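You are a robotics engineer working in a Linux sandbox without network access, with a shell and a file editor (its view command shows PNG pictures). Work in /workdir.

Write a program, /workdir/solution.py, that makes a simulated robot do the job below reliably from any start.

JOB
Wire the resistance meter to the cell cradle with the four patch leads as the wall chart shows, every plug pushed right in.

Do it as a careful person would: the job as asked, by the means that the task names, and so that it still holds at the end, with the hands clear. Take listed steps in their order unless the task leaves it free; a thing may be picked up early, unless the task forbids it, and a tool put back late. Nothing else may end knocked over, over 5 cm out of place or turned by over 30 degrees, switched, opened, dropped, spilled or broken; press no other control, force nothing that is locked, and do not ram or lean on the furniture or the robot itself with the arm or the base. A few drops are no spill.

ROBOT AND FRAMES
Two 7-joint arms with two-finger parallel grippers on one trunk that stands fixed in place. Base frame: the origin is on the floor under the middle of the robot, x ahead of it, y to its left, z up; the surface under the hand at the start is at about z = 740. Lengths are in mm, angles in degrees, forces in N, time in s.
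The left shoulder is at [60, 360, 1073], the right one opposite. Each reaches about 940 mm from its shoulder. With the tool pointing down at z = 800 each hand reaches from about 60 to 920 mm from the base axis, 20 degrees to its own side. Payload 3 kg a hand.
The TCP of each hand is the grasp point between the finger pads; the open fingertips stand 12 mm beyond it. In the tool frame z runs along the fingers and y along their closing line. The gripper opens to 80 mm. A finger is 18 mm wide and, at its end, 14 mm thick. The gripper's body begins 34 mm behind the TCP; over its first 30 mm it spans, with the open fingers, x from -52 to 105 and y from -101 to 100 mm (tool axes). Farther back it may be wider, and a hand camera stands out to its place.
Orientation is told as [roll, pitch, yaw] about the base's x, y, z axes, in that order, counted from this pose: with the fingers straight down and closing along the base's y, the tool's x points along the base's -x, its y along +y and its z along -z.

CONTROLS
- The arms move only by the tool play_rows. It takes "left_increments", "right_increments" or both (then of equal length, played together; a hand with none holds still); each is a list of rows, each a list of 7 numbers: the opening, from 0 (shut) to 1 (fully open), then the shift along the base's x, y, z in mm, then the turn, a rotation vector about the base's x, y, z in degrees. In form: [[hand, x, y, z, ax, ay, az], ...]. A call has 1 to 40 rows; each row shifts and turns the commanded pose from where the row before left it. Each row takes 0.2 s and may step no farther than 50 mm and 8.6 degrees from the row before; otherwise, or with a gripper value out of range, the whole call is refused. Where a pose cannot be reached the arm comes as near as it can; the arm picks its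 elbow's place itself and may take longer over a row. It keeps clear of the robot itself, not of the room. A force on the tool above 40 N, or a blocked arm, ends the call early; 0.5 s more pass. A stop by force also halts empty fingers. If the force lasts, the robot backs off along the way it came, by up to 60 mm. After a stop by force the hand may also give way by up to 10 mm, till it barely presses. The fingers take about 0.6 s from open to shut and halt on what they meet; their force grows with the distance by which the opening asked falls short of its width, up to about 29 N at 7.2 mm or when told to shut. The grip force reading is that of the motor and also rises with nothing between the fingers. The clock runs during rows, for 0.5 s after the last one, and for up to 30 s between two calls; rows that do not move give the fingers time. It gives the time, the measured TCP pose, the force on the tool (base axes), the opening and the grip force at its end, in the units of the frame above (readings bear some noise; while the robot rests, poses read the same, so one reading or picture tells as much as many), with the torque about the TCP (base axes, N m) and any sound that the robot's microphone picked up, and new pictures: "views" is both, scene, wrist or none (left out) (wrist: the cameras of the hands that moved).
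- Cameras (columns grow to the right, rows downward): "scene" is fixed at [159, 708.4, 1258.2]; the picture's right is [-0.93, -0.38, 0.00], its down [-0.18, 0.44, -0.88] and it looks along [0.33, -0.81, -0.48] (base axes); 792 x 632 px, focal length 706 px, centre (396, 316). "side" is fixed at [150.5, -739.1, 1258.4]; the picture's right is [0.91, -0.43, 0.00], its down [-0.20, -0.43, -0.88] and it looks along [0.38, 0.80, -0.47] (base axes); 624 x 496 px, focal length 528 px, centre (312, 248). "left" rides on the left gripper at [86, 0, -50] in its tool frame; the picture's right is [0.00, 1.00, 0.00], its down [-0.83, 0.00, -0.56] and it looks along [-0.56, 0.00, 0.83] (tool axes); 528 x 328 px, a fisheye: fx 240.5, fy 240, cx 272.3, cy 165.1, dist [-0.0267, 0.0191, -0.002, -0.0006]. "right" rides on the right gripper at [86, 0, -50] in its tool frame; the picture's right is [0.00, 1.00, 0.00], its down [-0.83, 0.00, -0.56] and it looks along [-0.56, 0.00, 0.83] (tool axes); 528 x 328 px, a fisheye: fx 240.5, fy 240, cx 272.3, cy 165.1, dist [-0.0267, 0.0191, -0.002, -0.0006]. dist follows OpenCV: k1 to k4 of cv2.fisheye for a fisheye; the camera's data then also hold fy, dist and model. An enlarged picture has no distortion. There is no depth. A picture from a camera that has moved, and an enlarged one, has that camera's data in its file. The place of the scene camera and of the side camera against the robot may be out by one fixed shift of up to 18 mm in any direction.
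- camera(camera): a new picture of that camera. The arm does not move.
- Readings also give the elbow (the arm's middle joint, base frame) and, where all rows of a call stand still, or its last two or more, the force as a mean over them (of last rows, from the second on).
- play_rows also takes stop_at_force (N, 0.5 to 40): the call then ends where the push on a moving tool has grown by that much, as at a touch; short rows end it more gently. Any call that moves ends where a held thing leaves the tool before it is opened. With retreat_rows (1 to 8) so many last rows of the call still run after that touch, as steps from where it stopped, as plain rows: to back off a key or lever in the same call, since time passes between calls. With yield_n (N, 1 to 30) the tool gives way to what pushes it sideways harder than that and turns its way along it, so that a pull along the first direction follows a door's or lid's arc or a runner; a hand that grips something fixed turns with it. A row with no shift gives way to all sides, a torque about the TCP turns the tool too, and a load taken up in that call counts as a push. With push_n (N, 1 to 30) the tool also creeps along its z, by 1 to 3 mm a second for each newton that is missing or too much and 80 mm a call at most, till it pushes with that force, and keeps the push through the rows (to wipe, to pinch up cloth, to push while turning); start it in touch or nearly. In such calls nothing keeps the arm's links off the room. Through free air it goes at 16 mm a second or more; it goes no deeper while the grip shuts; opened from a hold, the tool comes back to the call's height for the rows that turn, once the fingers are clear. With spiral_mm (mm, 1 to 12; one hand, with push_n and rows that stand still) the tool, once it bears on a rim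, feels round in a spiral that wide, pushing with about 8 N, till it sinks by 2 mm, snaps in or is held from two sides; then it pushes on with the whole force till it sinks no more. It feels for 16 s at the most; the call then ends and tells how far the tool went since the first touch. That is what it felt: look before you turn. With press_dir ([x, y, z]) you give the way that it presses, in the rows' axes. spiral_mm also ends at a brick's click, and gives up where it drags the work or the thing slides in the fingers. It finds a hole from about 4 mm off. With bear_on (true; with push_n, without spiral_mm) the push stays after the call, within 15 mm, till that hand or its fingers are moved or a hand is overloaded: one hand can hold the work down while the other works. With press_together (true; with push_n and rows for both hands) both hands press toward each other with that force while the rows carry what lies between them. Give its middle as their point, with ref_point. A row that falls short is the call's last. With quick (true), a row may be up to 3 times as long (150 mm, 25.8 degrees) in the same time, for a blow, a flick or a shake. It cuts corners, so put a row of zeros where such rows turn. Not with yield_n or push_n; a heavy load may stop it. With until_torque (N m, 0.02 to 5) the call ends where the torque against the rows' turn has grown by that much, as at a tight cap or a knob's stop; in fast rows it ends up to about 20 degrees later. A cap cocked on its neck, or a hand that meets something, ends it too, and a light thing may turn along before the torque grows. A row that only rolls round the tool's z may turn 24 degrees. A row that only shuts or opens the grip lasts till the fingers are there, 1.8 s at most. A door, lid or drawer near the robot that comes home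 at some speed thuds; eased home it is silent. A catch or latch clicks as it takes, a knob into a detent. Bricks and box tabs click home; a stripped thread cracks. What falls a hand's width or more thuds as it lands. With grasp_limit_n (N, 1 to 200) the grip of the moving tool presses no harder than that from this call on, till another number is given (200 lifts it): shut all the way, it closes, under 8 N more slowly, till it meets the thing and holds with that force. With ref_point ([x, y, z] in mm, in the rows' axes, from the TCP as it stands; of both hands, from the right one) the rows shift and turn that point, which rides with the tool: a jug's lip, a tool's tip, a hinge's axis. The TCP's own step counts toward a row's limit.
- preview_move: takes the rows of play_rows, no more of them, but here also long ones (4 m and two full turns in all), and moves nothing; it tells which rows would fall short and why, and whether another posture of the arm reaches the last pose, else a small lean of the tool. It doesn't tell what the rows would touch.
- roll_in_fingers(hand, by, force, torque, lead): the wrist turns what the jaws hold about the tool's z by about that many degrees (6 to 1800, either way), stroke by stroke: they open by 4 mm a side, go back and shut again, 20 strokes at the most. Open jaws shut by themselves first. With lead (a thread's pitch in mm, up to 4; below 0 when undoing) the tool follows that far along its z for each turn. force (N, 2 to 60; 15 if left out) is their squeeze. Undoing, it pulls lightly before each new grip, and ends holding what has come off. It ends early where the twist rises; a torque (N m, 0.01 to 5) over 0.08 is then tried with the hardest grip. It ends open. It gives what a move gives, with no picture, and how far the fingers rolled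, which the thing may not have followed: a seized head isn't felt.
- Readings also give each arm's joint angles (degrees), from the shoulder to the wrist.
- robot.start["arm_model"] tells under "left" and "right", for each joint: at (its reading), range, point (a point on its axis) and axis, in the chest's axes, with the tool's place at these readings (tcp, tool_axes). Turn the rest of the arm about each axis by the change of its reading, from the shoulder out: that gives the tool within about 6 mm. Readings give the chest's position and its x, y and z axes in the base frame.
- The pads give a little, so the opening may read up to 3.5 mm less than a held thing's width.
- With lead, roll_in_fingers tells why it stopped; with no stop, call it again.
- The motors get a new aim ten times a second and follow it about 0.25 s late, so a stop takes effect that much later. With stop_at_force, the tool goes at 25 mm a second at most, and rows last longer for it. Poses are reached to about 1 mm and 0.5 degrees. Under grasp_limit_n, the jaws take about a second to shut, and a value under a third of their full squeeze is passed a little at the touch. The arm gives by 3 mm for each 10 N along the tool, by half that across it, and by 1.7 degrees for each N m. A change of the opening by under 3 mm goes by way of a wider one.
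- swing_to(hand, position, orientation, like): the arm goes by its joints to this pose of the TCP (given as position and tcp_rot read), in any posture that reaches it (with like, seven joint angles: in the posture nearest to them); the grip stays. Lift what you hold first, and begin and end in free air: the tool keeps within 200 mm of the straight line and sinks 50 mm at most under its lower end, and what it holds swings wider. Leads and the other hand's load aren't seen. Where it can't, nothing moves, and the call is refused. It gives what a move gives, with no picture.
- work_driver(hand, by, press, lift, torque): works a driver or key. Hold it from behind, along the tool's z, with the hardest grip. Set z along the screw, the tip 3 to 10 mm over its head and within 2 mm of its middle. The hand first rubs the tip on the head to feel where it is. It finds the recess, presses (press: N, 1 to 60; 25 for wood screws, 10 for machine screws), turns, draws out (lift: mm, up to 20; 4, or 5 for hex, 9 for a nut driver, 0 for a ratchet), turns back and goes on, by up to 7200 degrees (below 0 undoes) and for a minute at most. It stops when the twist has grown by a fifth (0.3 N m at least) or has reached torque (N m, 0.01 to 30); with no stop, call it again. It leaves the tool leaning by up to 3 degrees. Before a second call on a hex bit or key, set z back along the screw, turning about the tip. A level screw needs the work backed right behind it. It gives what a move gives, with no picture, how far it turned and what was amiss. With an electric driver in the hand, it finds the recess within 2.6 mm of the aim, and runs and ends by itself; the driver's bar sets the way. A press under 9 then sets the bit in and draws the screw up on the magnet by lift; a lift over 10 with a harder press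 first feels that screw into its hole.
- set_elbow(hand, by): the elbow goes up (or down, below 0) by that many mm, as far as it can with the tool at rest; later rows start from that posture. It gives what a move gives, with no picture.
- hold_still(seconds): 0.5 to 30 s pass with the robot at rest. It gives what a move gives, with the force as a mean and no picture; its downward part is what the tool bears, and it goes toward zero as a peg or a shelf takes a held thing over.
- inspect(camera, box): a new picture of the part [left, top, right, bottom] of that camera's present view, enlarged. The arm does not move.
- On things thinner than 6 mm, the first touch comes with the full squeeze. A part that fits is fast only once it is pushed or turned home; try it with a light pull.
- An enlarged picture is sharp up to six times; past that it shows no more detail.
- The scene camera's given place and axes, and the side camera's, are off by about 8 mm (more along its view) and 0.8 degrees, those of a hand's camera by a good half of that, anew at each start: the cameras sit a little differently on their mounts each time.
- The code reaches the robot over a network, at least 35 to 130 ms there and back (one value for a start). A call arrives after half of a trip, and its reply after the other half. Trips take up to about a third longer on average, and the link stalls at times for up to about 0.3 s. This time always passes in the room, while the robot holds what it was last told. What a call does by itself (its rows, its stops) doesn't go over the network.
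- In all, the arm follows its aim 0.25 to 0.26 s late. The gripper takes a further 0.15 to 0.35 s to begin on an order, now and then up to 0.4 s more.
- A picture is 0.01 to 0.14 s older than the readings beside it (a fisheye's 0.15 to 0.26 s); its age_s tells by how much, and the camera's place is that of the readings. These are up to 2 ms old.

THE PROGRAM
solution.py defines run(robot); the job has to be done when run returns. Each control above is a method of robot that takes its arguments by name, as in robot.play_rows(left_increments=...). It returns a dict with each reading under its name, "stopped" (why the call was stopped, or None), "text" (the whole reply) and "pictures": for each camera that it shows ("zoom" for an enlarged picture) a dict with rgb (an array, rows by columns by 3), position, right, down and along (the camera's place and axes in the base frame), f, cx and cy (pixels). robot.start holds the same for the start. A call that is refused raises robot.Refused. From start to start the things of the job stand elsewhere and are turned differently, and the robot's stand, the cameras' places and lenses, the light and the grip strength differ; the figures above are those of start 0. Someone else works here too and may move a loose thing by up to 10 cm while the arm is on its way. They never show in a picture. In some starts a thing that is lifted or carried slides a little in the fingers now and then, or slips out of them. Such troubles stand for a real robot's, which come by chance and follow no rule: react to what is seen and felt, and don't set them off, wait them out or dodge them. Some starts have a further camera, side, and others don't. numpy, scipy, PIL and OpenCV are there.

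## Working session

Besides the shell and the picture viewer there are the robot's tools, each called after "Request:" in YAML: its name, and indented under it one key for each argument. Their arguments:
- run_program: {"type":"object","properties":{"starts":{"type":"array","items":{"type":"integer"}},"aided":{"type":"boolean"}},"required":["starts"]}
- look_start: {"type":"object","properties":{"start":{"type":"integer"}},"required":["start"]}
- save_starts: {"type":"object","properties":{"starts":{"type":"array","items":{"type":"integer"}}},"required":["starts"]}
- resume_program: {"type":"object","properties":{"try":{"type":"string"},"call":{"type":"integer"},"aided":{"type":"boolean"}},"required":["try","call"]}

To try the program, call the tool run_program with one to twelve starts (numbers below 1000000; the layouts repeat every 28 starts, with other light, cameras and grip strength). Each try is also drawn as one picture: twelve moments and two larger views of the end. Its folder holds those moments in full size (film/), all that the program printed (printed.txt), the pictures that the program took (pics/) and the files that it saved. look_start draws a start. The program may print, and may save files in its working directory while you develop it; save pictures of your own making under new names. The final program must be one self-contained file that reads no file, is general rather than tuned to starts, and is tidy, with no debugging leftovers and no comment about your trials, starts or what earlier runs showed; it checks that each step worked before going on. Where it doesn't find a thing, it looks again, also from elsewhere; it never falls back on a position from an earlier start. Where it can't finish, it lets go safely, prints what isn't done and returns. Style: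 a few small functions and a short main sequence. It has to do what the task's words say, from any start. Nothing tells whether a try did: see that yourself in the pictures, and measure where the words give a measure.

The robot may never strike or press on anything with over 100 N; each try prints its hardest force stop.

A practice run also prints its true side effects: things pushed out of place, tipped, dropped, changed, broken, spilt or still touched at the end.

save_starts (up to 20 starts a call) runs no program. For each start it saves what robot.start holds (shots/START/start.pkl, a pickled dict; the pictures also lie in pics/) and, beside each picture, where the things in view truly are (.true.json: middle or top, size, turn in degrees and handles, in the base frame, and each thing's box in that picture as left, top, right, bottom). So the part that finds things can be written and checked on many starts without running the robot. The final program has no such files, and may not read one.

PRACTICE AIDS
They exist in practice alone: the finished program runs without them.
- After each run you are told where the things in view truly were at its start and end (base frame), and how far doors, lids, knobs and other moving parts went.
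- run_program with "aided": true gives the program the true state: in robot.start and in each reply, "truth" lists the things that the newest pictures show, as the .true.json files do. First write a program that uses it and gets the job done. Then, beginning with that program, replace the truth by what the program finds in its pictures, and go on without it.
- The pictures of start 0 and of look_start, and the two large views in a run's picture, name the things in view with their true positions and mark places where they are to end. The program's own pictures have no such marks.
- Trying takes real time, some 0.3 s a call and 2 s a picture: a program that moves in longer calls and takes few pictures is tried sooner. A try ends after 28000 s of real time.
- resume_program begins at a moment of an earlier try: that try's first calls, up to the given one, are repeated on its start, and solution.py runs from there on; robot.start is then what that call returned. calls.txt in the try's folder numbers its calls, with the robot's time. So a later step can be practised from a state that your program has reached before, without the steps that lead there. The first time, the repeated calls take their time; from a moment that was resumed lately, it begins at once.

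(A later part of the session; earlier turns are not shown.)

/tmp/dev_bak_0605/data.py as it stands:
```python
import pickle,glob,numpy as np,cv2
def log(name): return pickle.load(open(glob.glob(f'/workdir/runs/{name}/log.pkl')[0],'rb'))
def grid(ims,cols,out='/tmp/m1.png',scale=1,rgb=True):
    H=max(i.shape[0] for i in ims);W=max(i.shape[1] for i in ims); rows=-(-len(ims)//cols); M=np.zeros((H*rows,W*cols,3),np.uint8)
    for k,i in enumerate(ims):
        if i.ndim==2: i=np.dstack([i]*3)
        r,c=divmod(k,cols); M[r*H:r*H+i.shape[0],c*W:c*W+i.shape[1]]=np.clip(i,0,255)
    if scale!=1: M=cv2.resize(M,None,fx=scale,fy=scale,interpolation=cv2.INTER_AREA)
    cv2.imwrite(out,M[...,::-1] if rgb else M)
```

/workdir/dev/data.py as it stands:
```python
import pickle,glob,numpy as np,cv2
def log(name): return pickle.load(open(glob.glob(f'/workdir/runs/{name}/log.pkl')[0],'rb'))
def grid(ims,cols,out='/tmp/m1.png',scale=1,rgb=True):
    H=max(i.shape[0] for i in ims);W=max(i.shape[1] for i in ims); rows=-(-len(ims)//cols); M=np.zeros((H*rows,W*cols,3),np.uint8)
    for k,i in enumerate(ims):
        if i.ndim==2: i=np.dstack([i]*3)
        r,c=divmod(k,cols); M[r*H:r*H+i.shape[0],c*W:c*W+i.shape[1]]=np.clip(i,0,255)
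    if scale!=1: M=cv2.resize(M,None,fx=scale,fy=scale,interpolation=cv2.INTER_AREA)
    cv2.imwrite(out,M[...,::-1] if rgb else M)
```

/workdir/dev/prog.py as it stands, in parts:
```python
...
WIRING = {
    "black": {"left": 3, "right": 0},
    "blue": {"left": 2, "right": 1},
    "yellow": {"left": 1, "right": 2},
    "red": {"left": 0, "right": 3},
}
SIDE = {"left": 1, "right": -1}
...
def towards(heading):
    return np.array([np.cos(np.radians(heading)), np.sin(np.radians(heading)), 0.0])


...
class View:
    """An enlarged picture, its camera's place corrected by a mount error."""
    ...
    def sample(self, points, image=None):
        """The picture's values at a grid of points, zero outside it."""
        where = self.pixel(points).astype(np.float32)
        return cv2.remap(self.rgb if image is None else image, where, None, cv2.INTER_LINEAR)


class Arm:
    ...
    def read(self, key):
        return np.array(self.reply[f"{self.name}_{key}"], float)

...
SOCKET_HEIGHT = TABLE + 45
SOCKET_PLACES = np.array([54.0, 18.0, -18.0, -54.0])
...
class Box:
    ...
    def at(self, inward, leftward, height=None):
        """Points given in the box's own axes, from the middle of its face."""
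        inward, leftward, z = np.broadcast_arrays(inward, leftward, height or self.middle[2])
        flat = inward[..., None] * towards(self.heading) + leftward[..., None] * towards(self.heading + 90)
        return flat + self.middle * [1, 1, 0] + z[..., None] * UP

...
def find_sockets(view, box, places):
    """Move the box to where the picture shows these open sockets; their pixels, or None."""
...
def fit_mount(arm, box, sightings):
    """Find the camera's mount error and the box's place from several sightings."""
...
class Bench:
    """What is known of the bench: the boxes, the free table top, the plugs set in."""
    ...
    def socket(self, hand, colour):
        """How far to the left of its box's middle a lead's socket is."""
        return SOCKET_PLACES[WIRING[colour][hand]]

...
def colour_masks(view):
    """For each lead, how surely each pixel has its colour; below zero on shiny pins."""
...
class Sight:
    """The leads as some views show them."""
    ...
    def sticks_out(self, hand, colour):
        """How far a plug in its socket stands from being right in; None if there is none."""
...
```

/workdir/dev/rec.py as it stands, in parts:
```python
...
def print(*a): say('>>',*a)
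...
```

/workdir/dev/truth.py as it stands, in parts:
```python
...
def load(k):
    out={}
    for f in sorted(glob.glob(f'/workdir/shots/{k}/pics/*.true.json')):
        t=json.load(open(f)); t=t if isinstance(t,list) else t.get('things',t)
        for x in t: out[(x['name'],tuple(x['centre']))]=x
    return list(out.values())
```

Request:
run_program:
  starts: [20,21,22,23,24,25,26,27]

```text
start 20: the program ran to its end; ended at 712 s after 287 calls; force stops 0; side effects: none; picture: runs/046_start20/film.png
truly, at the start (base frame, mm): red patch lead middle [403.0, -79.0, 742.0]; red banana plug middle [403.0, 180.0, 746.0], turned 0.0 degrees; red banana plug middle [400.0, -338.0, 746.0], turned 0.0 degrees; yellow patch lead middle [296.0, -75.0, 742.0]; yellow banana plug middle [296.0, 184.0, 746.0], turned -1.0 degrees; yellow banana plug middle [291.0, -334.0, 746.0], turned -1.0 degrees; blue patch lead middle [457.0, -43.0, 742.0]; blue banana plug middle [461.0, 216.0, 746.0], turned -1.0 degrees; blue banana plug middle [450.0, -303.0, 746.0], turned 4.0 degrees; black patch lead middle [354.0, 11.0, 742.0]; black banana plug middle [350.0, 269.0, 746.0], turned 0.0 degrees; black banana plug middle [354.0, -249.0, 746.0], turned 0.0 degrees; resistance meter middle [535.0, 70.0, 797.0], turned -90.0 degrees; cell cradle middle [506.0, -155.0, 795.0], turned -93.0 degrees; blue relay middle [513.0, -443.0, 773.0], turned -90.0 degrees; blue relay middle [463.0, -443.0, 773.0], turned -90.0 degrees
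truly, at the end (base frame, mm): red patch lead middle [387.0, -44.0, 759.0]; red banana plug middle [474.0, 125.0, 785.0], turned -90.0 degrees; red banana plug middle [474.0, -211.0, 785.0], turned -90.0 degrees; yellow patch lead middle [352.0, -47.0, 757.0]; yellow banana plug middle [474.0, 88.0, 785.0], turned -89.0 degrees; yellow banana plug middle [475.0, -175.0, 785.0], turned 91.0 degrees; blue patch lead middle [402.0, -46.0, 757.0]; blue banana plug middle [474.0, 53.0, 785.0], turned -90.0 degrees; blue banana plug middle [474.0, -139.0, 785.0], turned -89.0 degrees; black patch lead middle [365.0, -74.0, 760.0]; black banana plug middle [474.0, 17.0, 785.0], turned -90.0 degrees; black banana plug middle [474.0, -103.0, 785.0], turned -90.0 degrees; cell cradle middle [536.0, -157.0, 795.0], turned -90.0 degrees; resistance meter middle [535.0, 70.0, 797.0], turned -90.0 degrees; red blade fuse middle [420.0, -443.0, 765.0], turned -90.0 degrees; orange blade fuse middle [383.0, -443.0, 765.0], turned -90.0 degrees

start 21: the program ran to its end; ended at 982 s after 364 calls; force stops 0; side effects: none; picture: runs/046_start21/film.png
truly, at the start (base frame, mm): red patch lead middle [531.0, 118.0, 743.0]; red banana plug middle [558.0, 374.0, 746.0], turned -6.0 degrees; red banana plug middle [501.0, -139.0, 746.0], turned -5.0 degrees; yellow patch lead middle [505.0, 107.0, 742.0]; yellow banana plug middle [463.0, 360.0, 746.0], turned 10.0 degrees; yellow banana plug middle [552.0, -143.0, 746.0], turned -5.0 degrees; blue patch lead middle [563.0, -40.0, 743.0]; blue banana plug middle [530.0, 216.0, 746.0], turned 7.0 degrees; blue banana plug middle [589.0, -298.0, 746.0], turned 7.0 degrees; black patch lead middle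 [471.0, -20.0, 742.0]; black banana plug middle [442.0, 237.0, 746.0], turned 6.0 degrees; black banana plug middle [497.0, -278.0, 746.0], turned 6.0 degrees; cell cradle middle [635.0, -130.0, 795.0], turned -90.0 degrees; blue relay middle [563.0, -393.0, 773.0], turned -90.0 degrees; red blade fuse middle [520.0, -393.0, 765.0], turned -90.0 degrees; orange blade fuse middle [483.0, -393.0, 765.0], turned -90.0 degrees
truly, at the end (base frame, mm): red patch lead middle [519.0, 2.0, 765.0]; red banana plug middle [574.0, 174.0, 785.0], turned -89.0 degrees; red banana plug middle [571.0, -184.0, 784.0], turned 84.0 degrees; yellow patch lead middle [519.0, 30.0, 768.0]; yellow banana plug middle [574.0, 138.0, 785.0], turned -90.0 degrees; yellow banana plug middle [574.0, -148.0, 785.0], turned -91.0 degrees; blue patch lead middle [449.0, -25.0, 760.0]; blue banana plug middle [574.0, 102.0, 785.0], turned -91.0 degrees; blue banana plug middle [574.0, -112.0, 785.0], turned 90.0 degrees; black patch lead middle [540.0, -83.0, 767.0]; black banana plug middle [574.0, 66.0, 785.0], turned -89.0 degrees; black banana plug middle [574.0, -76.0, 785.0], turned 92.0 degrees; resistance meter middle [635.0, 120.0, 797.0], turned -90.0 degrees; cell cradle middle [635.0, -130.0, 795.0], turned -90.0 degrees; red blade fuse middle [520.0, -393.0, 765.0], turned -90.0 degrees; blue relay middle [563.0, -393.0, 773.0], turned -90.0 degrees

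start 22: the program ran to its end; ended at 891 s after 357 calls; force stops 1, the hardest at 40 N; side effects: none; picture: runs/046_start22/film.png
truly, at the start (base frame, mm): red patch lead middle [407.0, 51.0, 742.0]; red banana plug middle [427.0, 309.0, 746.0], turned -5.0 degrees; red banana plug middle [382.0, -207.0, 746.0], turned -5.0 degrees; yellow patch lead middle [336.0, 30.0, 742.0]; yellow banana plug middle [360.0, 288.0, 746.0], turned -6.0 degrees; yellow banana plug middle [309.0, -227.0, 746.0], turned -5.0 degrees; blue patch lead middle [475.0, -106.0, 742.0]; blue banana plug middle [440.0, 150.0, 746.0], turned 7.0 degrees; blue banana plug middle [506.0, -364.0, 746.0], turned 7.0 degrees; black patch lead middle [347.0, -78.0, 743.0]; black banana plug middle [325.0, 174.0, 746.0], turned 6.0 degrees; black banana plug middle [336.0, -334.0, 746.0], turned 0.0 degrees; resistance meter middle [535.0, 70.0, 797.0], turned -90.0 degrees; blue relay middle [513.0, -443.0, 773.0], turned -90.0 degrees; blue relay middle [463.0, -443.0, 773.0], turned -90.0 degrees; red blade fuse middle [420.0, -443.0, 765.0], turned -90.0 degrees
truly, at the end (base frame, mm): red patch lead middle [368.0, -31.0, 763.0]; red banana plug middle [474.0, 124.0, 785.0], turned -88.0 degrees; red banana plug middle [475.0, -204.0, 785.0], turned -90.0 degrees; yellow patch lead middle [358.0, -53.0, 758.0]; yellow banana plug middle [474.0, 88.0, 785.0], turned -89.0 degrees; yellow banana plug middle [474.0, -168.0, 785.0], turned -91.0 degrees; blue patch lead middle [343.0, -23.0, 767.0]; blue banana plug middle [474.0, 52.0, 785.0], turned -90.0 degrees; blue banana plug middle [474.0, -132.0, 785.0], turned -90.0 degrees; black patch lead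 middle [341.0, -52.0, 761.0]; black banana plug middle [474.0, 16.0, 785.0], turned -90.0 degrees; black banana plug middle [474.0, -96.0, 785.0], turned 91.0 degrees; cell cradle middle [536.0, -149.0, 795.0], turned -90.0 degrees; resistance meter middle [535.0, 70.0, 797.0], turned -90.0 degrees; red blade fuse middle [420.0, -443.0, 765.0], turned -90.0 degrees; blue relay middle [463.0, -443.0, 773.0], turned -90.0 degrees

start 23: the program ran to its end; ended at 857 s after 342 calls; force stops 0; side effects: none; picture: runs/046_start23/film.png
truly, at the start (base frame, mm): red patch lead middle [407.0, 46.0, 742.0]; red banana plug middle [445.0, 299.0, 746.0], turned -7.0 degrees; red banana plug middle [370.0, -207.0, 746.0], turned -2.0 degrees; yellow patch lead middle [285.0, 25.0, 742.0]; yellow banana plug middle [288.0, 284.0, 746.0], turned -1.0 degrees; yellow banana plug middle [277.0, -234.0, 746.0], turned -1.0 degrees; blue patch lead middle [430.0, -76.0, 743.0]; blue banana plug middle [428.0, 180.0, 746.0], turned 0.0 degrees; blue banana plug middle [423.0, -334.0, 746.0], turned -1.0 degrees; black patch lead middle [407.0, 13.0, 744.0]; black banana plug middle [375.0, 269.0, 746.0], turned 4.0 degrees; black banana plug middle [414.0, -247.0, 746.0], turned 0.0 degrees; blue relay middle [513.0, -443.0, 773.0], turned -90.0 degrees; cell cradle middle [498.0, -172.0, 795.0], turned -85.0 degrees; resistance meter middle [535.0, 70.0, 797.0], turned -90.0 degrees; blue relay middle [463.0, -443.0, 773.0], turned -90.0 degrees
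truly, at the end (base frame, mm): red patch lead middle [385.0, -36.0, 759.0]; red banana plug middle [474.0, 124.0, 785.0], turned -89.0 degrees; red banana plug middle [475.0, -225.0, 785.0], turned -90.0 degrees; yellow patch lead middle [358.0, -63.0, 757.0]; yellow banana plug middle [473.0, 88.0, 785.0], turned -89.0 degrees; yellow banana plug middle [475.0, -189.0, 785.0], turned -93.0 degrees; blue patch lead middle [400.0, -84.0, 759.0]; blue banana plug middle [474.0, 52.0, 785.0], turned 91.0 degrees; blue banana plug middle [475.0, -153.0, 785.0], turned -90.0 degrees; black patch lead middle [345.0, -69.0, 757.0]; black banana plug middle [474.0, 16.0, 785.0], turned -90.0 degrees; black banana plug middle [474.0, -117.0, 785.0], turned 91.0 degrees; cell cradle middle [536.0, -171.0, 795.0], turned -90.0 degrees; resistance meter middle [535.0, 70.0, 797.0], turned -90.0 degrees; red blade fuse middle [420.0, -443.0, 765.0], turned -90.0 degrees; orange blade fuse middle [383.0, -443.0, 765.0], turned -90.0 degrees

start 24: the program ran to its end; ended at 1001 s after 393 calls; force stops 0; side effects: none; picture: runs/046_start24/film.png
truly, at the start (base frame, mm): red patch lead middle [445.0, -15.0, 742.0]; red banana plug middle [435.0, 244.0, 746.0], turned 2.0 degrees; red banana plug middle [451.0, -274.0, 746.0], turned 2.0 degrees; yellow patch lead middle [381.0, 87.0, 743.0]; yellow banana plug middle [438.0, 339.0, 746.0], turned -19.0 degrees; yellow banana plug middle [340.0, -168.0, 746.0], turned -11.0 degrees; blue patch lead middle [534.0, -3.0, 742.0]; blue banana plug middle [484.0, 251.0, 746.0], turned 11.0 degrees; blue banana plug middle [580.0, -258.0, 746.0], turned 15.0 degrees; black patch lead middle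 [402.0, 29.0, 742.0]; black banana plug middle [398.0, 287.0, 746.0], turned 0.0 degrees; black banana plug middle [396.0, -230.0, 746.0], turned 0.0 degrees; resistance meter middle [585.0, 120.0, 798.0], turned -90.0 degrees; blue relay middle [563.0, -393.0, 773.0], turned -90.0 degrees; blue relay middle [513.0, -393.0, 773.0], turned -90.0 degrees; cell cradle middle [557.0, -93.0, 795.0], turned -91.0 degrees
truly, at the end (base frame, mm): red patch lead middle [420.0, 5.0, 761.0]; red banana plug middle [523.0, 174.0, 785.0], turned 90.0 degrees; red banana plug middle [524.0, -145.0, 785.0], turned 90.0 degrees; yellow patch lead middle [402.0, 2.0, 757.0]; yellow banana plug middle [524.0, 138.0, 785.0], turned -89.0 degrees; yellow banana plug middle [524.0, -110.0, 785.0], turned -91.0 degrees; blue patch lead middle [451.0, -2.0, 760.0]; blue banana plug middle [524.0, 102.0, 785.0], turned 89.0 degrees; blue banana plug middle [524.0, -74.0, 785.0], turned -88.0 degrees; black patch lead middle [419.0, -6.0, 761.0]; black banana plug middle [524.0, 66.0, 785.0], turned -90.0 degrees; black banana plug middle [524.0, -38.0, 785.0], turned -90.0 degrees; resistance meter middle [585.0, 120.0, 797.0], turned -90.0 degrees; cell cradle middle [585.0, -92.0, 795.0], turned -90.0 degrees; orange blade fuse middle [433.0, -393.0, 765.0], turned -90.0 degrees; red blade fuse middle [470.0, -393.0, 765.0], turned -90.0 degrees
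the blue lead is caught under the meter
the blue lead is caught under the cradle
the cradle is not where it was

start 25: the program ran to its end; ended at 802 s after 305 calls; force stops 0; side effects: none; picture: runs/046_start25/film.png
truly, at the start (base frame, mm): red patch lead middle [474.0, 116.0, 743.0]; red banana plug middle [481.0, 371.0, 746.0], turned 4.0 degrees; red banana plug middle [455.0, -140.0, 746.0], turned -1.0 degrees; yellow patch lead middle [358.0, 29.0, 742.0]; yellow banana plug middle [347.0, 287.0, 746.0], turned 2.0 degrees; yellow banana plug middle [365.0, -230.0, 746.0], turned 2.0 degrees; blue patch lead middle [477.0, 109.0, 742.0]; blue banana plug middle [442.0, 364.0, 746.0], turned 6.0 degrees; blue banana plug middle [495.0, -149.0, 746.0], turned 3.0 degrees; black patch lead middle [408.0, 12.0, 742.0]; black banana plug middle [404.0, 270.0, 746.0], turned 0.0 degrees; black banana plug middle [407.0, -248.0, 746.0], turned 0.0 degrees; cell cradle middle [585.0, -80.0, 795.0], turned -90.0 degrees; resistance meter middle [585.0, 170.0, 797.0], turned -90.0 degrees; blue relay middle [563.0, -343.0, 773.0], turned -90.0 degrees; blue relay middle [513.0, -343.0, 773.0], turned -90.0 degrees
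truly, at the end (base frame, mm): red patch lead middle [424.0, 40.0, 764.0]; red banana plug middle [524.0, 224.0, 785.0], turned -90.0 degrees; red banana plug middle [525.0, -134.0, 785.0], turned -91.0 degrees; yellow patch lead middle [410.0, 30.0, 758.0]; yellow banana plug middle [524.0, 188.0, 785.0], turned -89.0 degrees; yellow banana plug middle [524.0, -98.0, 785.0], turned 91.0 degrees; blue patch lead middle [433.0, 81.0, 771.0]; blue banana plug middle [524.0, 152.0, 785.0], turned 90.0 degrees; blue banana plug middle [524.0, -62.0, 785.0], turned 91.0 degrees; black patch lead middle [396.0, 21.0, 757.0]; black banana plug middle [524.0, 116.0, 785.0], turned -89.0 degrees; black banana plug middle [524.0, -26.0, 785.0], turned 91.0 degrees; resistance meter middle [585.0, 170.0, 797.0], turned -90.0 degrees; red blade fuse middle [470.0, -343.0, 765.0], turned -90.0 degrees; orange blade fuse middle [433.0, -343.0, 765.0], turned -90.0 degrees; blue relay middle [513.0, -343.0, 773.0], turned -90.0 degrees

start 26: the program ran to its end; ended at 722 s after 278 calls; force stops 0; side effects: none; picture: runs/046_start26/film.png
truly, at the start (base frame, mm): red patch lead middle [377.0, 27.0, 744.0]; red banana plug middle [330.0, 278.0, 746.0], turned 7.0 degrees; red banana plug middle [322.0, -211.0, 749.0], turned 122.0 degrees; yellow patch lead middle [363.0, 57.0, 743.0]; yellow banana plug middle [400.0, 311.0, 746.0], turned -5.0 degrees; yellow banana plug middle [307.0, -196.0, 746.0], turned -14.0 degrees; blue patch lead middle [421.0, -94.0, 742.0]; blue banana plug middle [435.0, 164.0, 746.0], turned -4.0 degrees; blue banana plug middle [400.0, -353.0, 746.0], turned -7.0 degrees; black patch lead middle [320.0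, -83.0, 742.0]; black banana plug middle [293.0, 174.0, 746.0], turned 5.0 degrees; black banana plug middle [342.0, -342.0, 746.0], turned 5.0 degrees; resistance meter middle [535.0, 70.0, 797.0], turned -90.0 degrees; blue relay middle [513.0, -443.0, 773.0], turned -90.0 degrees; blue relay middle [463.0, -443.0, 773.0], turned -90.0 degrees; blue relay middle [513.0, -507.0, 773.0], turned -90.0 degrees
truly, at the end (base frame, mm): red patch lead middle [383.0, -48.0, 759.0]; red banana plug middle [474.0, 124.0, 785.0], turned -90.0 degrees; red banana plug middle [474.0, -234.0, 785.0], turned -90.0 degrees; yellow patch lead middle [395.0, -23.0, 757.0]; yellow banana plug middle [474.0, 88.0, 785.0], turned -90.0 degrees; yellow banana plug middle [474.0, -198.0, 785.0], turned 89.0 degrees; blue patch lead middle [359.0, -76.0, 760.0]; blue banana plug middle [474.0, 52.0, 785.0], turned -90.0 degrees; blue banana plug middle [475.0, -162.0, 785.0], turned -91.0 degrees; black patch lead middle [357.0, -84.0, 755.0]; black banana plug middle [474.0, 16.0, 785.0], turned 89.0 degrees; black banana plug middle [475.0, -126.0, 785.0], turned 89.0 degrees; cell cradle middle [536.0, -180.0, 795.0], turned -90.0 degrees; resistance meter middle [535.0, 70.0, 797.0], turned -90.0 degrees; red blade fuse middle [420.0, -443.0, 765.0], turned -90.0 degrees; orange blade fuse middle [383.0, -443.0, 765.0], turned -90.0 degrees
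the yellow plug is held up in front of the cradle

start 27: the program ran to its end; ended at 954 s after 382 calls; force stops 0; side effects: none; picture: runs/046_start27/film.png
truly, at the start (base frame, mm): red patch lead middle [384.0, 53.0, 743.0]; red banana plug middle [395.0, 309.0, 746.0], turned -180.0 degrees; red banana plug middle [397.0, -199.0, 746.0], turned 15.0 degrees; yellow patch lead middle [367.0, 122.0, 742.0]; yellow banana plug middle [354.0, 376.0, 746.0], turned 6.0 degrees; yellow banana plug middle [418.0, -123.0, 746.0], turned 23.0 degrees; blue patch lead middle [476.0, 68.0, 742.0]; blue banana plug middle [494.0, 326.0, 747.0], turned 8.0 degrees; blue banana plug middle [455.0, -191.0, 746.0], turned -4.0 degrees; black patch lead middle [329.0, 107.0, 742.0]; black banana plug middle [301.0, 364.0, 746.0], turned 6.0 degrees; black banana plug middle [353.0, -152.0, 746.0], turned 6.0 degrees; cell cradle middle [535.0, -80.0, 795.0], turned -90.0 degrees; resistance meter middle [535.0, 170.0, 798.0], turned -90.0 degrees; blue relay middle [513.0, -343.0, 773.0], turned -90.0 degrees; blue relay middle [463.0, -343.0, 773.0], turned -90.0 degrees
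truly, at the end (base frame, mm): red patch lead middle [377.0, 39.0, 756.0]; red banana plug middle [471.0, 223.0, 785.0], turned -88.0 degrees; red banana plug middle [474.0, -134.0, 785.0], turned 91.0 degrees; yellow patch lead middle [358.0, 42.0, 758.0]; yellow banana plug middle [471.0, 187.0, 785.0], turned -89.0 degrees; yellow banana plug middle [474.0, -98.0, 785.0], turned 91.0 degrees; blue patch lead middle [382.0, 55.0, 767.0]; blue banana plug middle [472.0, 151.0, 785.0], turned -90.0 degrees; blue banana plug middle [474.0, -62.0, 785.0], turned 90.0 degrees; black patch lead middle [341.0, 30.0, 757.0]; black banana plug middle [472.0, 115.0, 785.0], turned -88.0 degrees; black banana plug middle [474.0, -26.0, 785.0], turned -93.0 degrees; resistance meter middle [533.0, 170.0, 797.0], turned -89.0 degrees; red blade fuse middle [420.0, -343.0, 765.0], turned -90.0 degrees; blue relay middle [463.0, -343.0, 773.0], turned -90.0 degrees; orange blade fuse middle [383.0, -343.0, 765.0], turned -90.0 degrees
the left hand did not get to [ 326.  330. 1274.]
```

View /workdir/runs/046_start21/film.png

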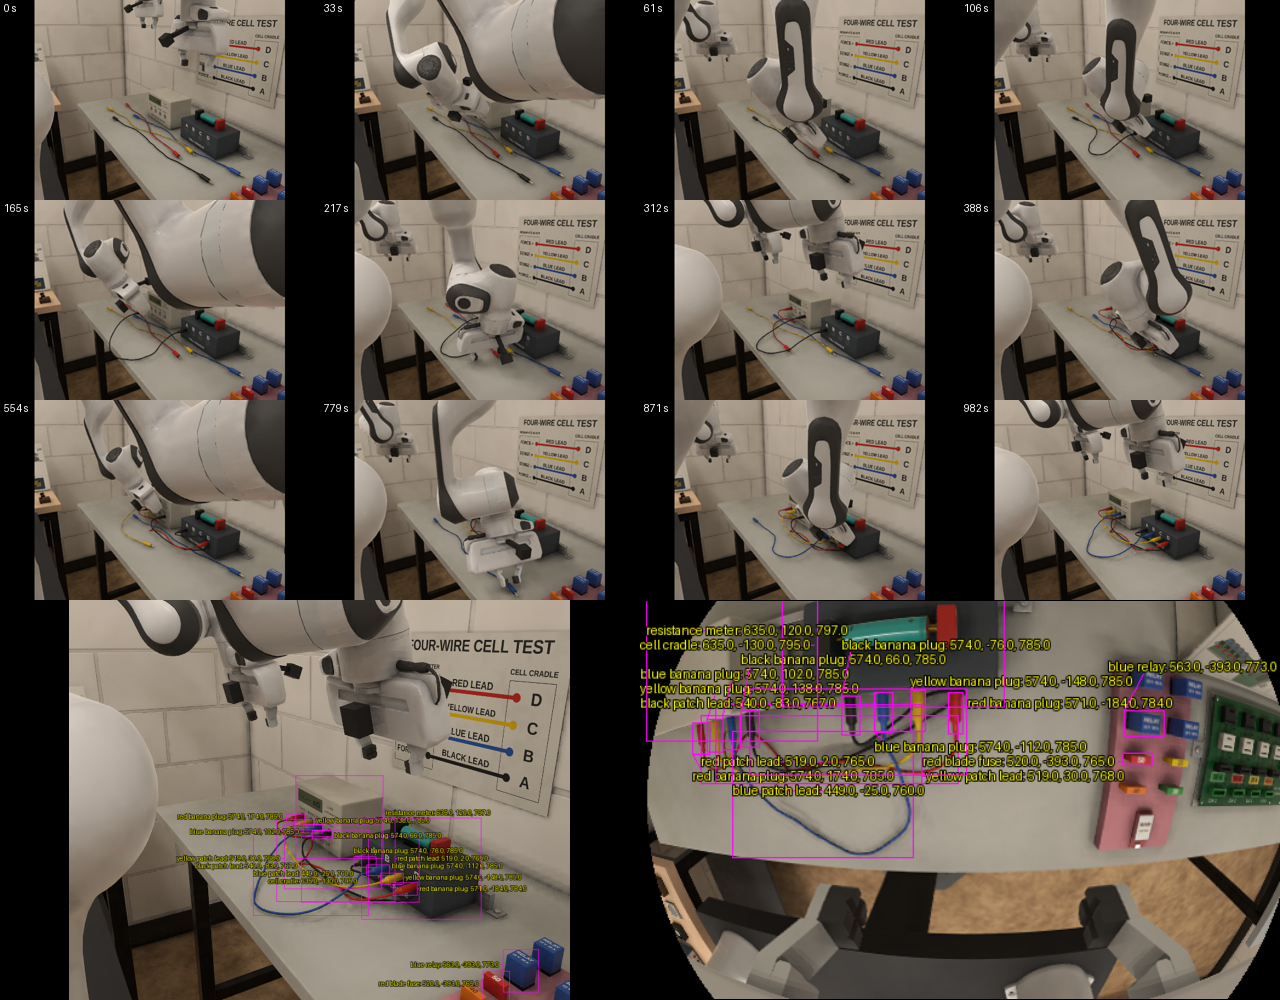

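```bash
cd /workdir/runs/046_start21; ls; ls pics | tail -12; head -c 900 calls.txt; echo; grep -n "push_n\|spiral" calls.txt | cut -c1-330
```

```text
calls.txt
film
film.png
pics
printed.txt
solution.py
390_zoom.json
390_zoom.png
391_zoom.json
391_zoom.png
394_zoom.json
394_zoom.png
402_zoom.json
402_zoom.png
415_zoom.json
415_zoom.png
416_zoom.json
416_zoom.png
1 5.6 s play_rows
2 11.2 s play_rows
3 11.3 s inspect
4 11.4 s inspect
5 13.1 s play_rows
6 14.7 s play_rows
7 14.8 s inspect
8 14.9 s inspect
9 16.8 s play_rows
10 18.6 s play_rows
11 18.7 s inspect
12 18.8 s inspect
13 20.5 s play_rows
14 22.1 s play_rows
15 24.1 s play_rows
16 24.1 s inspect
17 27.2 s play_rows
18 29.0 s play_rows
19 29.1 s inspect
20 32.6 s play_rows
21 32.7 s inspect
22 36.9 s play_rows
23 37.0 s inspect
24 40.3 s play_rows
25 40.4 s inspect
26 45.5 s play_rows
27 49.7 s play_rows
28 49.8 s inspect
29 53.2 s play_rows
30 53.3 s inspect
31 57.6 s play_rows
32 57.7 s inspect
33 60.8 s play_rows
34 60.9 s inspect
35 65.0 s play_rows
36 68.6 s play_rows
37 68.7 s inspect
38 68.8 s inspect
39 74.2 s play_rows
40 77.8 s play_rows
41 77.9 s inspect
42 81.0 s play_rows
43 82.2 s play_rows
44 85.4 s play_rows
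45 87.0 s play_rows
46 88.2 s play_rows
47 90.5 s play_rows
48 99.
```

```bash
cd /workdir/runs/046_start21; python3 - <<'EOF'
import glob,json,cv2,numpy as np
fs=sorted(glob.glob('pics/*_zoom.json'))
j=json.load(open(fs[0])); print(list(j.keys()))
calls=[l.split() for l in open('calls.txt') if 'inspect' in l]
print(len(fs),len(calls))
for f,c in zip(fs,calls):
    j=json.load(open(f))
    if 330<float(c[1])<520 or float(c[1])>960: print(f[5:8],c[0],c[1],np.round(j['position']).astype(int).tolist(),end=' | ')
EOF
```

```text
['position', 'right', 'down', 'along', 'f', 'cx', 'cy', 'age_s']
65 65
180 146 351.7 [578, 200, 1070] | 181 147 351.8 [576, -199, 1068] | 184 150 361.3 [437, -91, 895] | 194 159 382.1 [519, -182, 919] | 212 174 430.6 [578, 194, 1069] | 213 175 430.6 [576, -200, 1070] | 216 178 439.8 [455, 439, 882] | 228 189 492.7 [577, -200, 1071] | 235 195 503.1 [575, 198, 1069] | 236 196 503.2 [577, -200, 1071] | 239 199 511.5 [447, 501, 905] | 415 363 982.0 [577, 200, 1070] | 416 364 982.1 [580, -198, 1071] | 
```

```bash
cd /workdir/runs/046_start21; sed -n 157,175p calls.txt | tr '\n' ';'; python3 - <<'EOF'
import cv2,numpy as np
def crop(n,box,sc):
    im=cv2.imread(f'pics/{n}_zoom.png'); l,t,r,b=box; return cv2.resize(im[t:b,l:r],(520,520),interpolation=cv2.INTER_CUBIC)
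a=[crop(181,(60,130,360,430),1),crop(194,(0,0,528,528),1),crop(213,(130,160,350,380),1),crop(416,(130,160,350,380),1)]
cv2.imwrite('/tmp/m1.png',np.vstack([np.hstack(a[:2]),np.hstack(a[2:])]))
EOF
```

```text
157 374.9 s play_rows;158 382.1 s play_rows;159 382.1 s inspect;160 385.4 s play_rows;161 387.8 s play_rows;162 389.0 s play_rows;163 390.2 s play_rows;164 402.7 s play_rows;165 403.9 s play_rows;166 407.7 s play_rows;167 408.5 s play_rows;168 410.5 s play_rows;169 412.5 s play_rows;170 421.7 s play_rows;171 424.3 s play_rows;172 426.9 s swing_to;173 430.5 s play_rows;174 430.6 s inspect;175 430.6 s inspect;
```

View /tmp/m1.png

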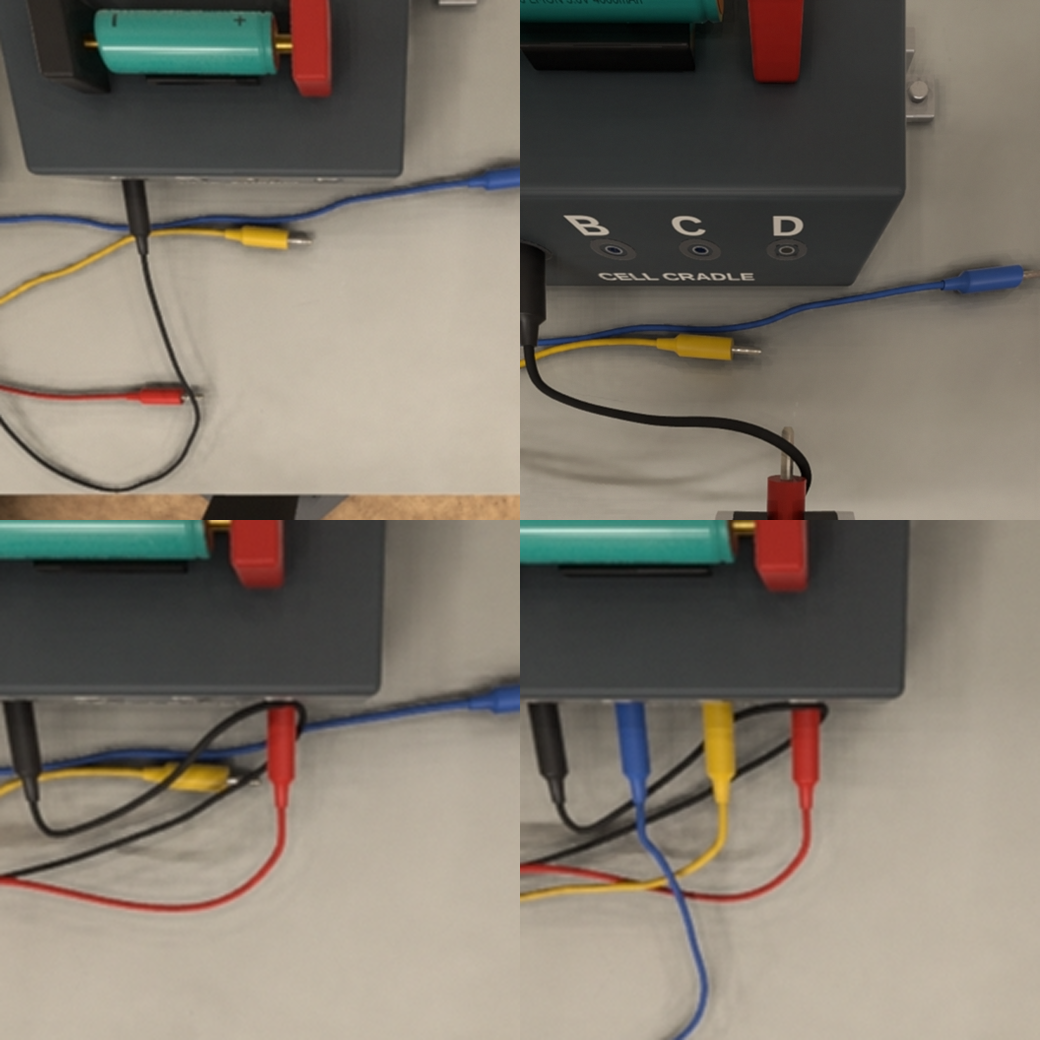

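```bash
cd /workdir/dev; cat > /tmp/d.py <<'EOF'
import glob,re,pickle,numpy as np,os
from collections import Counter
# depth by the program's own socket estimate (034, 039 printed it)
d=[float(m.group(1)) for f in glob.glob('/workdir/runs/03[49]_*/log.txt') for m in re.finditer(r'>> push \w+ True (-?[\d.]+)',open(f).read())]
print('first-push snaps, mm left:',len(d),sorted(Counter(np.round(np.array(d)*2)/2).items()))
o=[float(x) for f in glob.glob('/workdir/runs/03[49]_*/log.txt') for l in open(f) if l.startswith('>> outs') for x in re.findall(r'\): (?:np.float64\()?(-?[\d.]+)',l)]
print('survey outs',len(o),[(float(a),b) for a,b in sorted(Counter(o).items())])
for f in sorted(glob.glob('/workdir/runs/03[49]_*/log.txt')+glob.glob('/workdir/runs/04[05]_*/log.txt')):
    L=[l for l in open(f) if 'push_home' in l]
    for l in L:
        F=int(re.search(r'F\[(-?\d+)',l).group(1)); x=float(re.search(r'[lr] \[([\d.]+)',l).group(1))
        if F<-14: print(f.split('/')[3][4:],round((x-464+25)%50-25,1),'s' if 'snap' in l else '',end='; ')
EOF
python3 /tmp/d.py | sed 's/np.float64//g'; cat > /tmp/o.py <<'EOF'
import sys,json,glob; sys.path.insert(0,'/workdir/dev')
from prog import *
from PIL import Image
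def pics(run):
    for f in sorted(glob.glob(f'/workdir/runs/{run}/pics/*_zoom.json')):
        j=json.load(open(f)); j['rgb']=np.array(Image.open(f[:-4]+'png').convert('RGB')); j['n']=int(f.split('/')[-1][:3]); yield j
class A: 
    def __init__(s): s.mount=np.zeros(6)
def calib(P,centres):
    B=Bench(); arms={h:A() for h in SIDE}
    for h,b in B.boxes.items():
        b.middle=np.r_[centres[h],SOCKET_HEIGHT]-[50,0,0]; S=[]
        for p in P[:20]:
            if p['position'][2]<960 and abs(p['position'][1]-centres[h][1])<110:
                v=View(p,arms[h].mount); px=find_sockets(v,b,SOCKET_PLACES)
                if px is not None: S.append((v,px))
        print(h,len(S),fit_mount(arms[h],b,S),b.middle,b.heading)
    return B,arms
if __name__=='__main__':
    P=list(pics('046_start21')); B,arms=calib(P,{'left':(635,120),'right':(635,-130)}); B.front=400; B.right=-360
    for p in P:
        if p['n']>200 and p['position'][2]>1050 and p['position'][1]<0:
            s=Sight([View(p,arms['right'].mount)],B); print(p['n'],[s.sticks_out('right',c) for c in WIRING])
EOF
python3 /tmp/o.py | sed 's/np.float64//g'
```

```text
first-push snaps, mm left: 181 [((-7.0), 1), ((-4.0), 3), ((-3.5), 2), ((-3.0), 3), ((-2.5), 9), ((-2.0), 16), ((-1.5), 21), ((-1.0), 19), ((-0.5), 23), ((-0.0), 25), ((0.5), 22), ((1.0), 12), ((1.5), 9), ((2.0), 6), ((2.5), 8), ((3.5), 2)]
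survey outs 1653 [(-6.0, 20), (-5.5, 7), (-5.0, 2), (-4.5, 9), (-4.0, 30), (-3.5, 26), (-3.0, 40), (-2.5, 28), (-2.0, 79), (-1.5, 131), (-1.0, 117), (-0.5, 202), (0.0, 328), (0.5, 205), (1.0, 180), (1.5, 95), (2.0, 41), (2.5, 25), (3.0, 17), (3.5, 1), (4.0, 1), (4.5, 3), (5.0, 4), (8.0, 2), (8.5, 1), (9.5, 3), (12.0, 3), (13.0, 6), (14.0, 10), (14.5, 3), (16.0, 3), (17.5, 31)]
start115 -2.9 ; start115 2.3 s; start117 -0.1 s; start122 -1.9 ; start124 -4.1 ; start128 7.4 ; start129 2.7 s; start141 -4.2 ; start148 -0.1 s; start151 2.1 s; start158 -4.8 ; start158 -2.7 ; start159 -5.0 ; start168 -8.6 ; start171 7.2 ; start180 -2.7 ; start184 7.2 ; start185 7.3 ; start187 7.3 ; start196 7.5 s; start205 -2.5 ; start212 2.2 s; start214 -1.4 s; left 4 0.10015229466605047 [585.64648041 119.10907111 785.        ] -0.10745825585764515
right 4 0.11794592941903724 [ 584.75712236 -130.05352054  785.        ] -0.3538597551565053
213 [(-3.5), None, None, (1.5)]
228 [(-3.0), None, None, (1.5)]
236 [(-3.0), None, None, (1.5)]
264 [(-4.0), None, None, (1.5)]
291 [(-3.5), None, (0.0), (2.0)]
306 [(-3.0), None, (0.0), (1.5)]
331 [(-3.0), None, (0.5), (2.0)]
357 [(-3.0), (0.0), (2.5), (1.5)]
391 [(-3.0), (0.0), (0.0), (2.0)]
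416 [(-3.0), (0.0), (0.0), (2.0)]
```

```bash
cd /workdir/dev; cat > /tmp/g.py <<'EOF'
import sys,pickle,glob,os; sys.path.insert(0,'/workdir/dev'); sys.path.insert(0,'/tmp')
from prog import *
from o import pics,calib
from data import grid
def bench_of(st):
    B=Bench()
    for h,(m,hd) in st['boxes'].items(): B.boxes[h].middle,B.boxes[h].heading=m,hd
    B.plugged=set(st['plugged']); return B
OUT=np.arange(-4,14.1,0.25); AS=np.arange(-12,12.1,0.25)
def patches(v,B,h,tag,cs):
    M=colour_masks(v); box=B.boxes[h]; R=[]
    for c in cs:
        place=B.socket(h,c); off=abs((v.origin-box.at(0,place))@towards(box.heading+90))
        if off>45: continue
        o,a=np.meshgrid(OUT,AS,indexing='ij'); pts=box.at(-o,place+a,SOCKET_HEIGHT+5)
        R.append((tag,h,c,round(off),v.sample(pts),v.sample(pts,M[c])))
    return R
def one(run):
    R=[]
    for i in pickle.load(open(run+'/log.pkl','rb')):
        if i['st']=='plug_in':
            st=i['state']; B=bench_of(st); h=i['cam']
            cs=[c for hh,c in B.plugged if hh==h]
            if cs: R+=patches(View(i['pic'],st['mounts'][h]),B,h,(os.path.basename(run),i['n']),cs)
    return R
if __name__=='__main__':
    from multiprocessing import Pool
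    with Pool(2) as P: R=sum(P.map(one,sorted(glob.glob('/workdir/runs/039_*')+glob.glob('/workdir/runs/04[05]_*'))),[])
    P=list(pics('046_start21')); B,arms=calib(P,{'left':(635,120),'right':(635,-130)})
    for p in P:
        if p['n']>200 and 900<p['position'][2]<930 and abs(p['position'][0]-518)<5 and p['position'][1]<-130:
            R+=patches(View(p,arms['right'].mount),B,'right',('PINCH',p['n']),['red'])
    pickle.dump(R,open('/tmp/gap.pkl','wb')); print(len(R),[r[0] for r in R[-2:]])
EOF
timeout 550 python3 /tmp/g.py && cat > /tmp/g2.py <<'EOF'
import sys,pickle; sys.path.insert(0,'/workdir/dev'); sys.path.insert(0,'/tmp')
from prog import *
from data import grid
from collections import Counter
from g import OUT,AS
R=pickle.load(open('/tmp/gap.pkl','rb'))
def gap(r):
    prof=r[5][:,np.abs(AS)<=2].mean(1); sel=(OUT>=-1)&(OUT<7)
    return round(((prof[sel]<0.4).sum()*0.25-1)*2)/2
for h in SIDE:
    for c in WIRING: print(h,c,sorted(Counter(float(gap(r)) for r in R if r[1]==h and r[2]==c and r[0][0]!='PINCH').items()))
print([(r[0],gap(r)) for r in R if r[0][0]=='PINCH'])
S=sorted(R,key=gap,reverse=True)[:14]; print([(r[0],r[1][0],r[2],gap(r)) for r in S])
S+=[[r for r in R if r[1]==h and r[2]==c][3] for h in SIDE for c in WIRING][:7]
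grid([np.vstack([r[4],np.dstack([np.clip(r[5],0,1)*255]*3)]) for r in S],7,scale=2)
EOF
python3 /tmp/g2.py | sed 's/np.float64//g'
```

```text
left 4 0.10015229466605047 [585.64648041 119.10907111 785.        ] -0.10745825585764515
right 4 0.11794592941903724 [ 584.75712236 -130.05352054  785.        ] -0.3538597551565053
227 [('045_start215', 276), ('PINCH', 276)]
left black [(-1.0, 36)]
left blue [(-1.0, 1), (-0.5, 1), (0.0, 1)]
left yellow [(-1.0, 15), (-0.5, 15), (0.0, 33), (1.0, 2)]
left red [(-0.5, 3), (0.0, 5)]
right black [(-1.0, 37)]
right blue [(-1.0, 3)]
right yellow [(-1.0, 44), (-0.5, 12), (0.0, 10)]
right red [(-1.0, 3), (-0.5, 4), (0.0, 1)]
[(('PINCH', 276), 1.5)]
[(('PINCH', 276), 'r', 'red', 1.5), (('039_start151', 282), 'l', 'yellow', 1.0), (('045_start213', 321), 'l', 'yellow', 1.0), (('039_start141', 200), 'l', 'yellow', 0.0), (('039_start141', 290), 'l', 'yellow', 0.0), (('039_start142', 126), 'l', 'red', 0.0), (('039_start142', 357), 'l', 'yellow', 0.0), (('039_start144', 169), 'r', 'yellow', 0.0), (('039_start144', 236), 'l', 'yellow', 0.0), (('039_start147', 218), 'l', 'yellow', 0.0), (('039_start147', 314), 'l', 'yellow', 0.0), (('039_start148', 468), 'l', 'yellow', 0.0), (('039_start148', 491), 'r', 'yellow', 0.0), (('039_start148', 698), 'l', 'yellow', 0.0)]Traceback (most recent call last):
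  File "/tmp/g2.py", line 14, in <module>
    S+=[[r for r in R if r[1]==h and r[2]==c][3] for h in SIDE for c in WIRING][:7]
        ~~~~~~~~~~~~~~~~~~~~~~~~~~~~~~~~~~~~~^^^
IndexError: list index out of range
```

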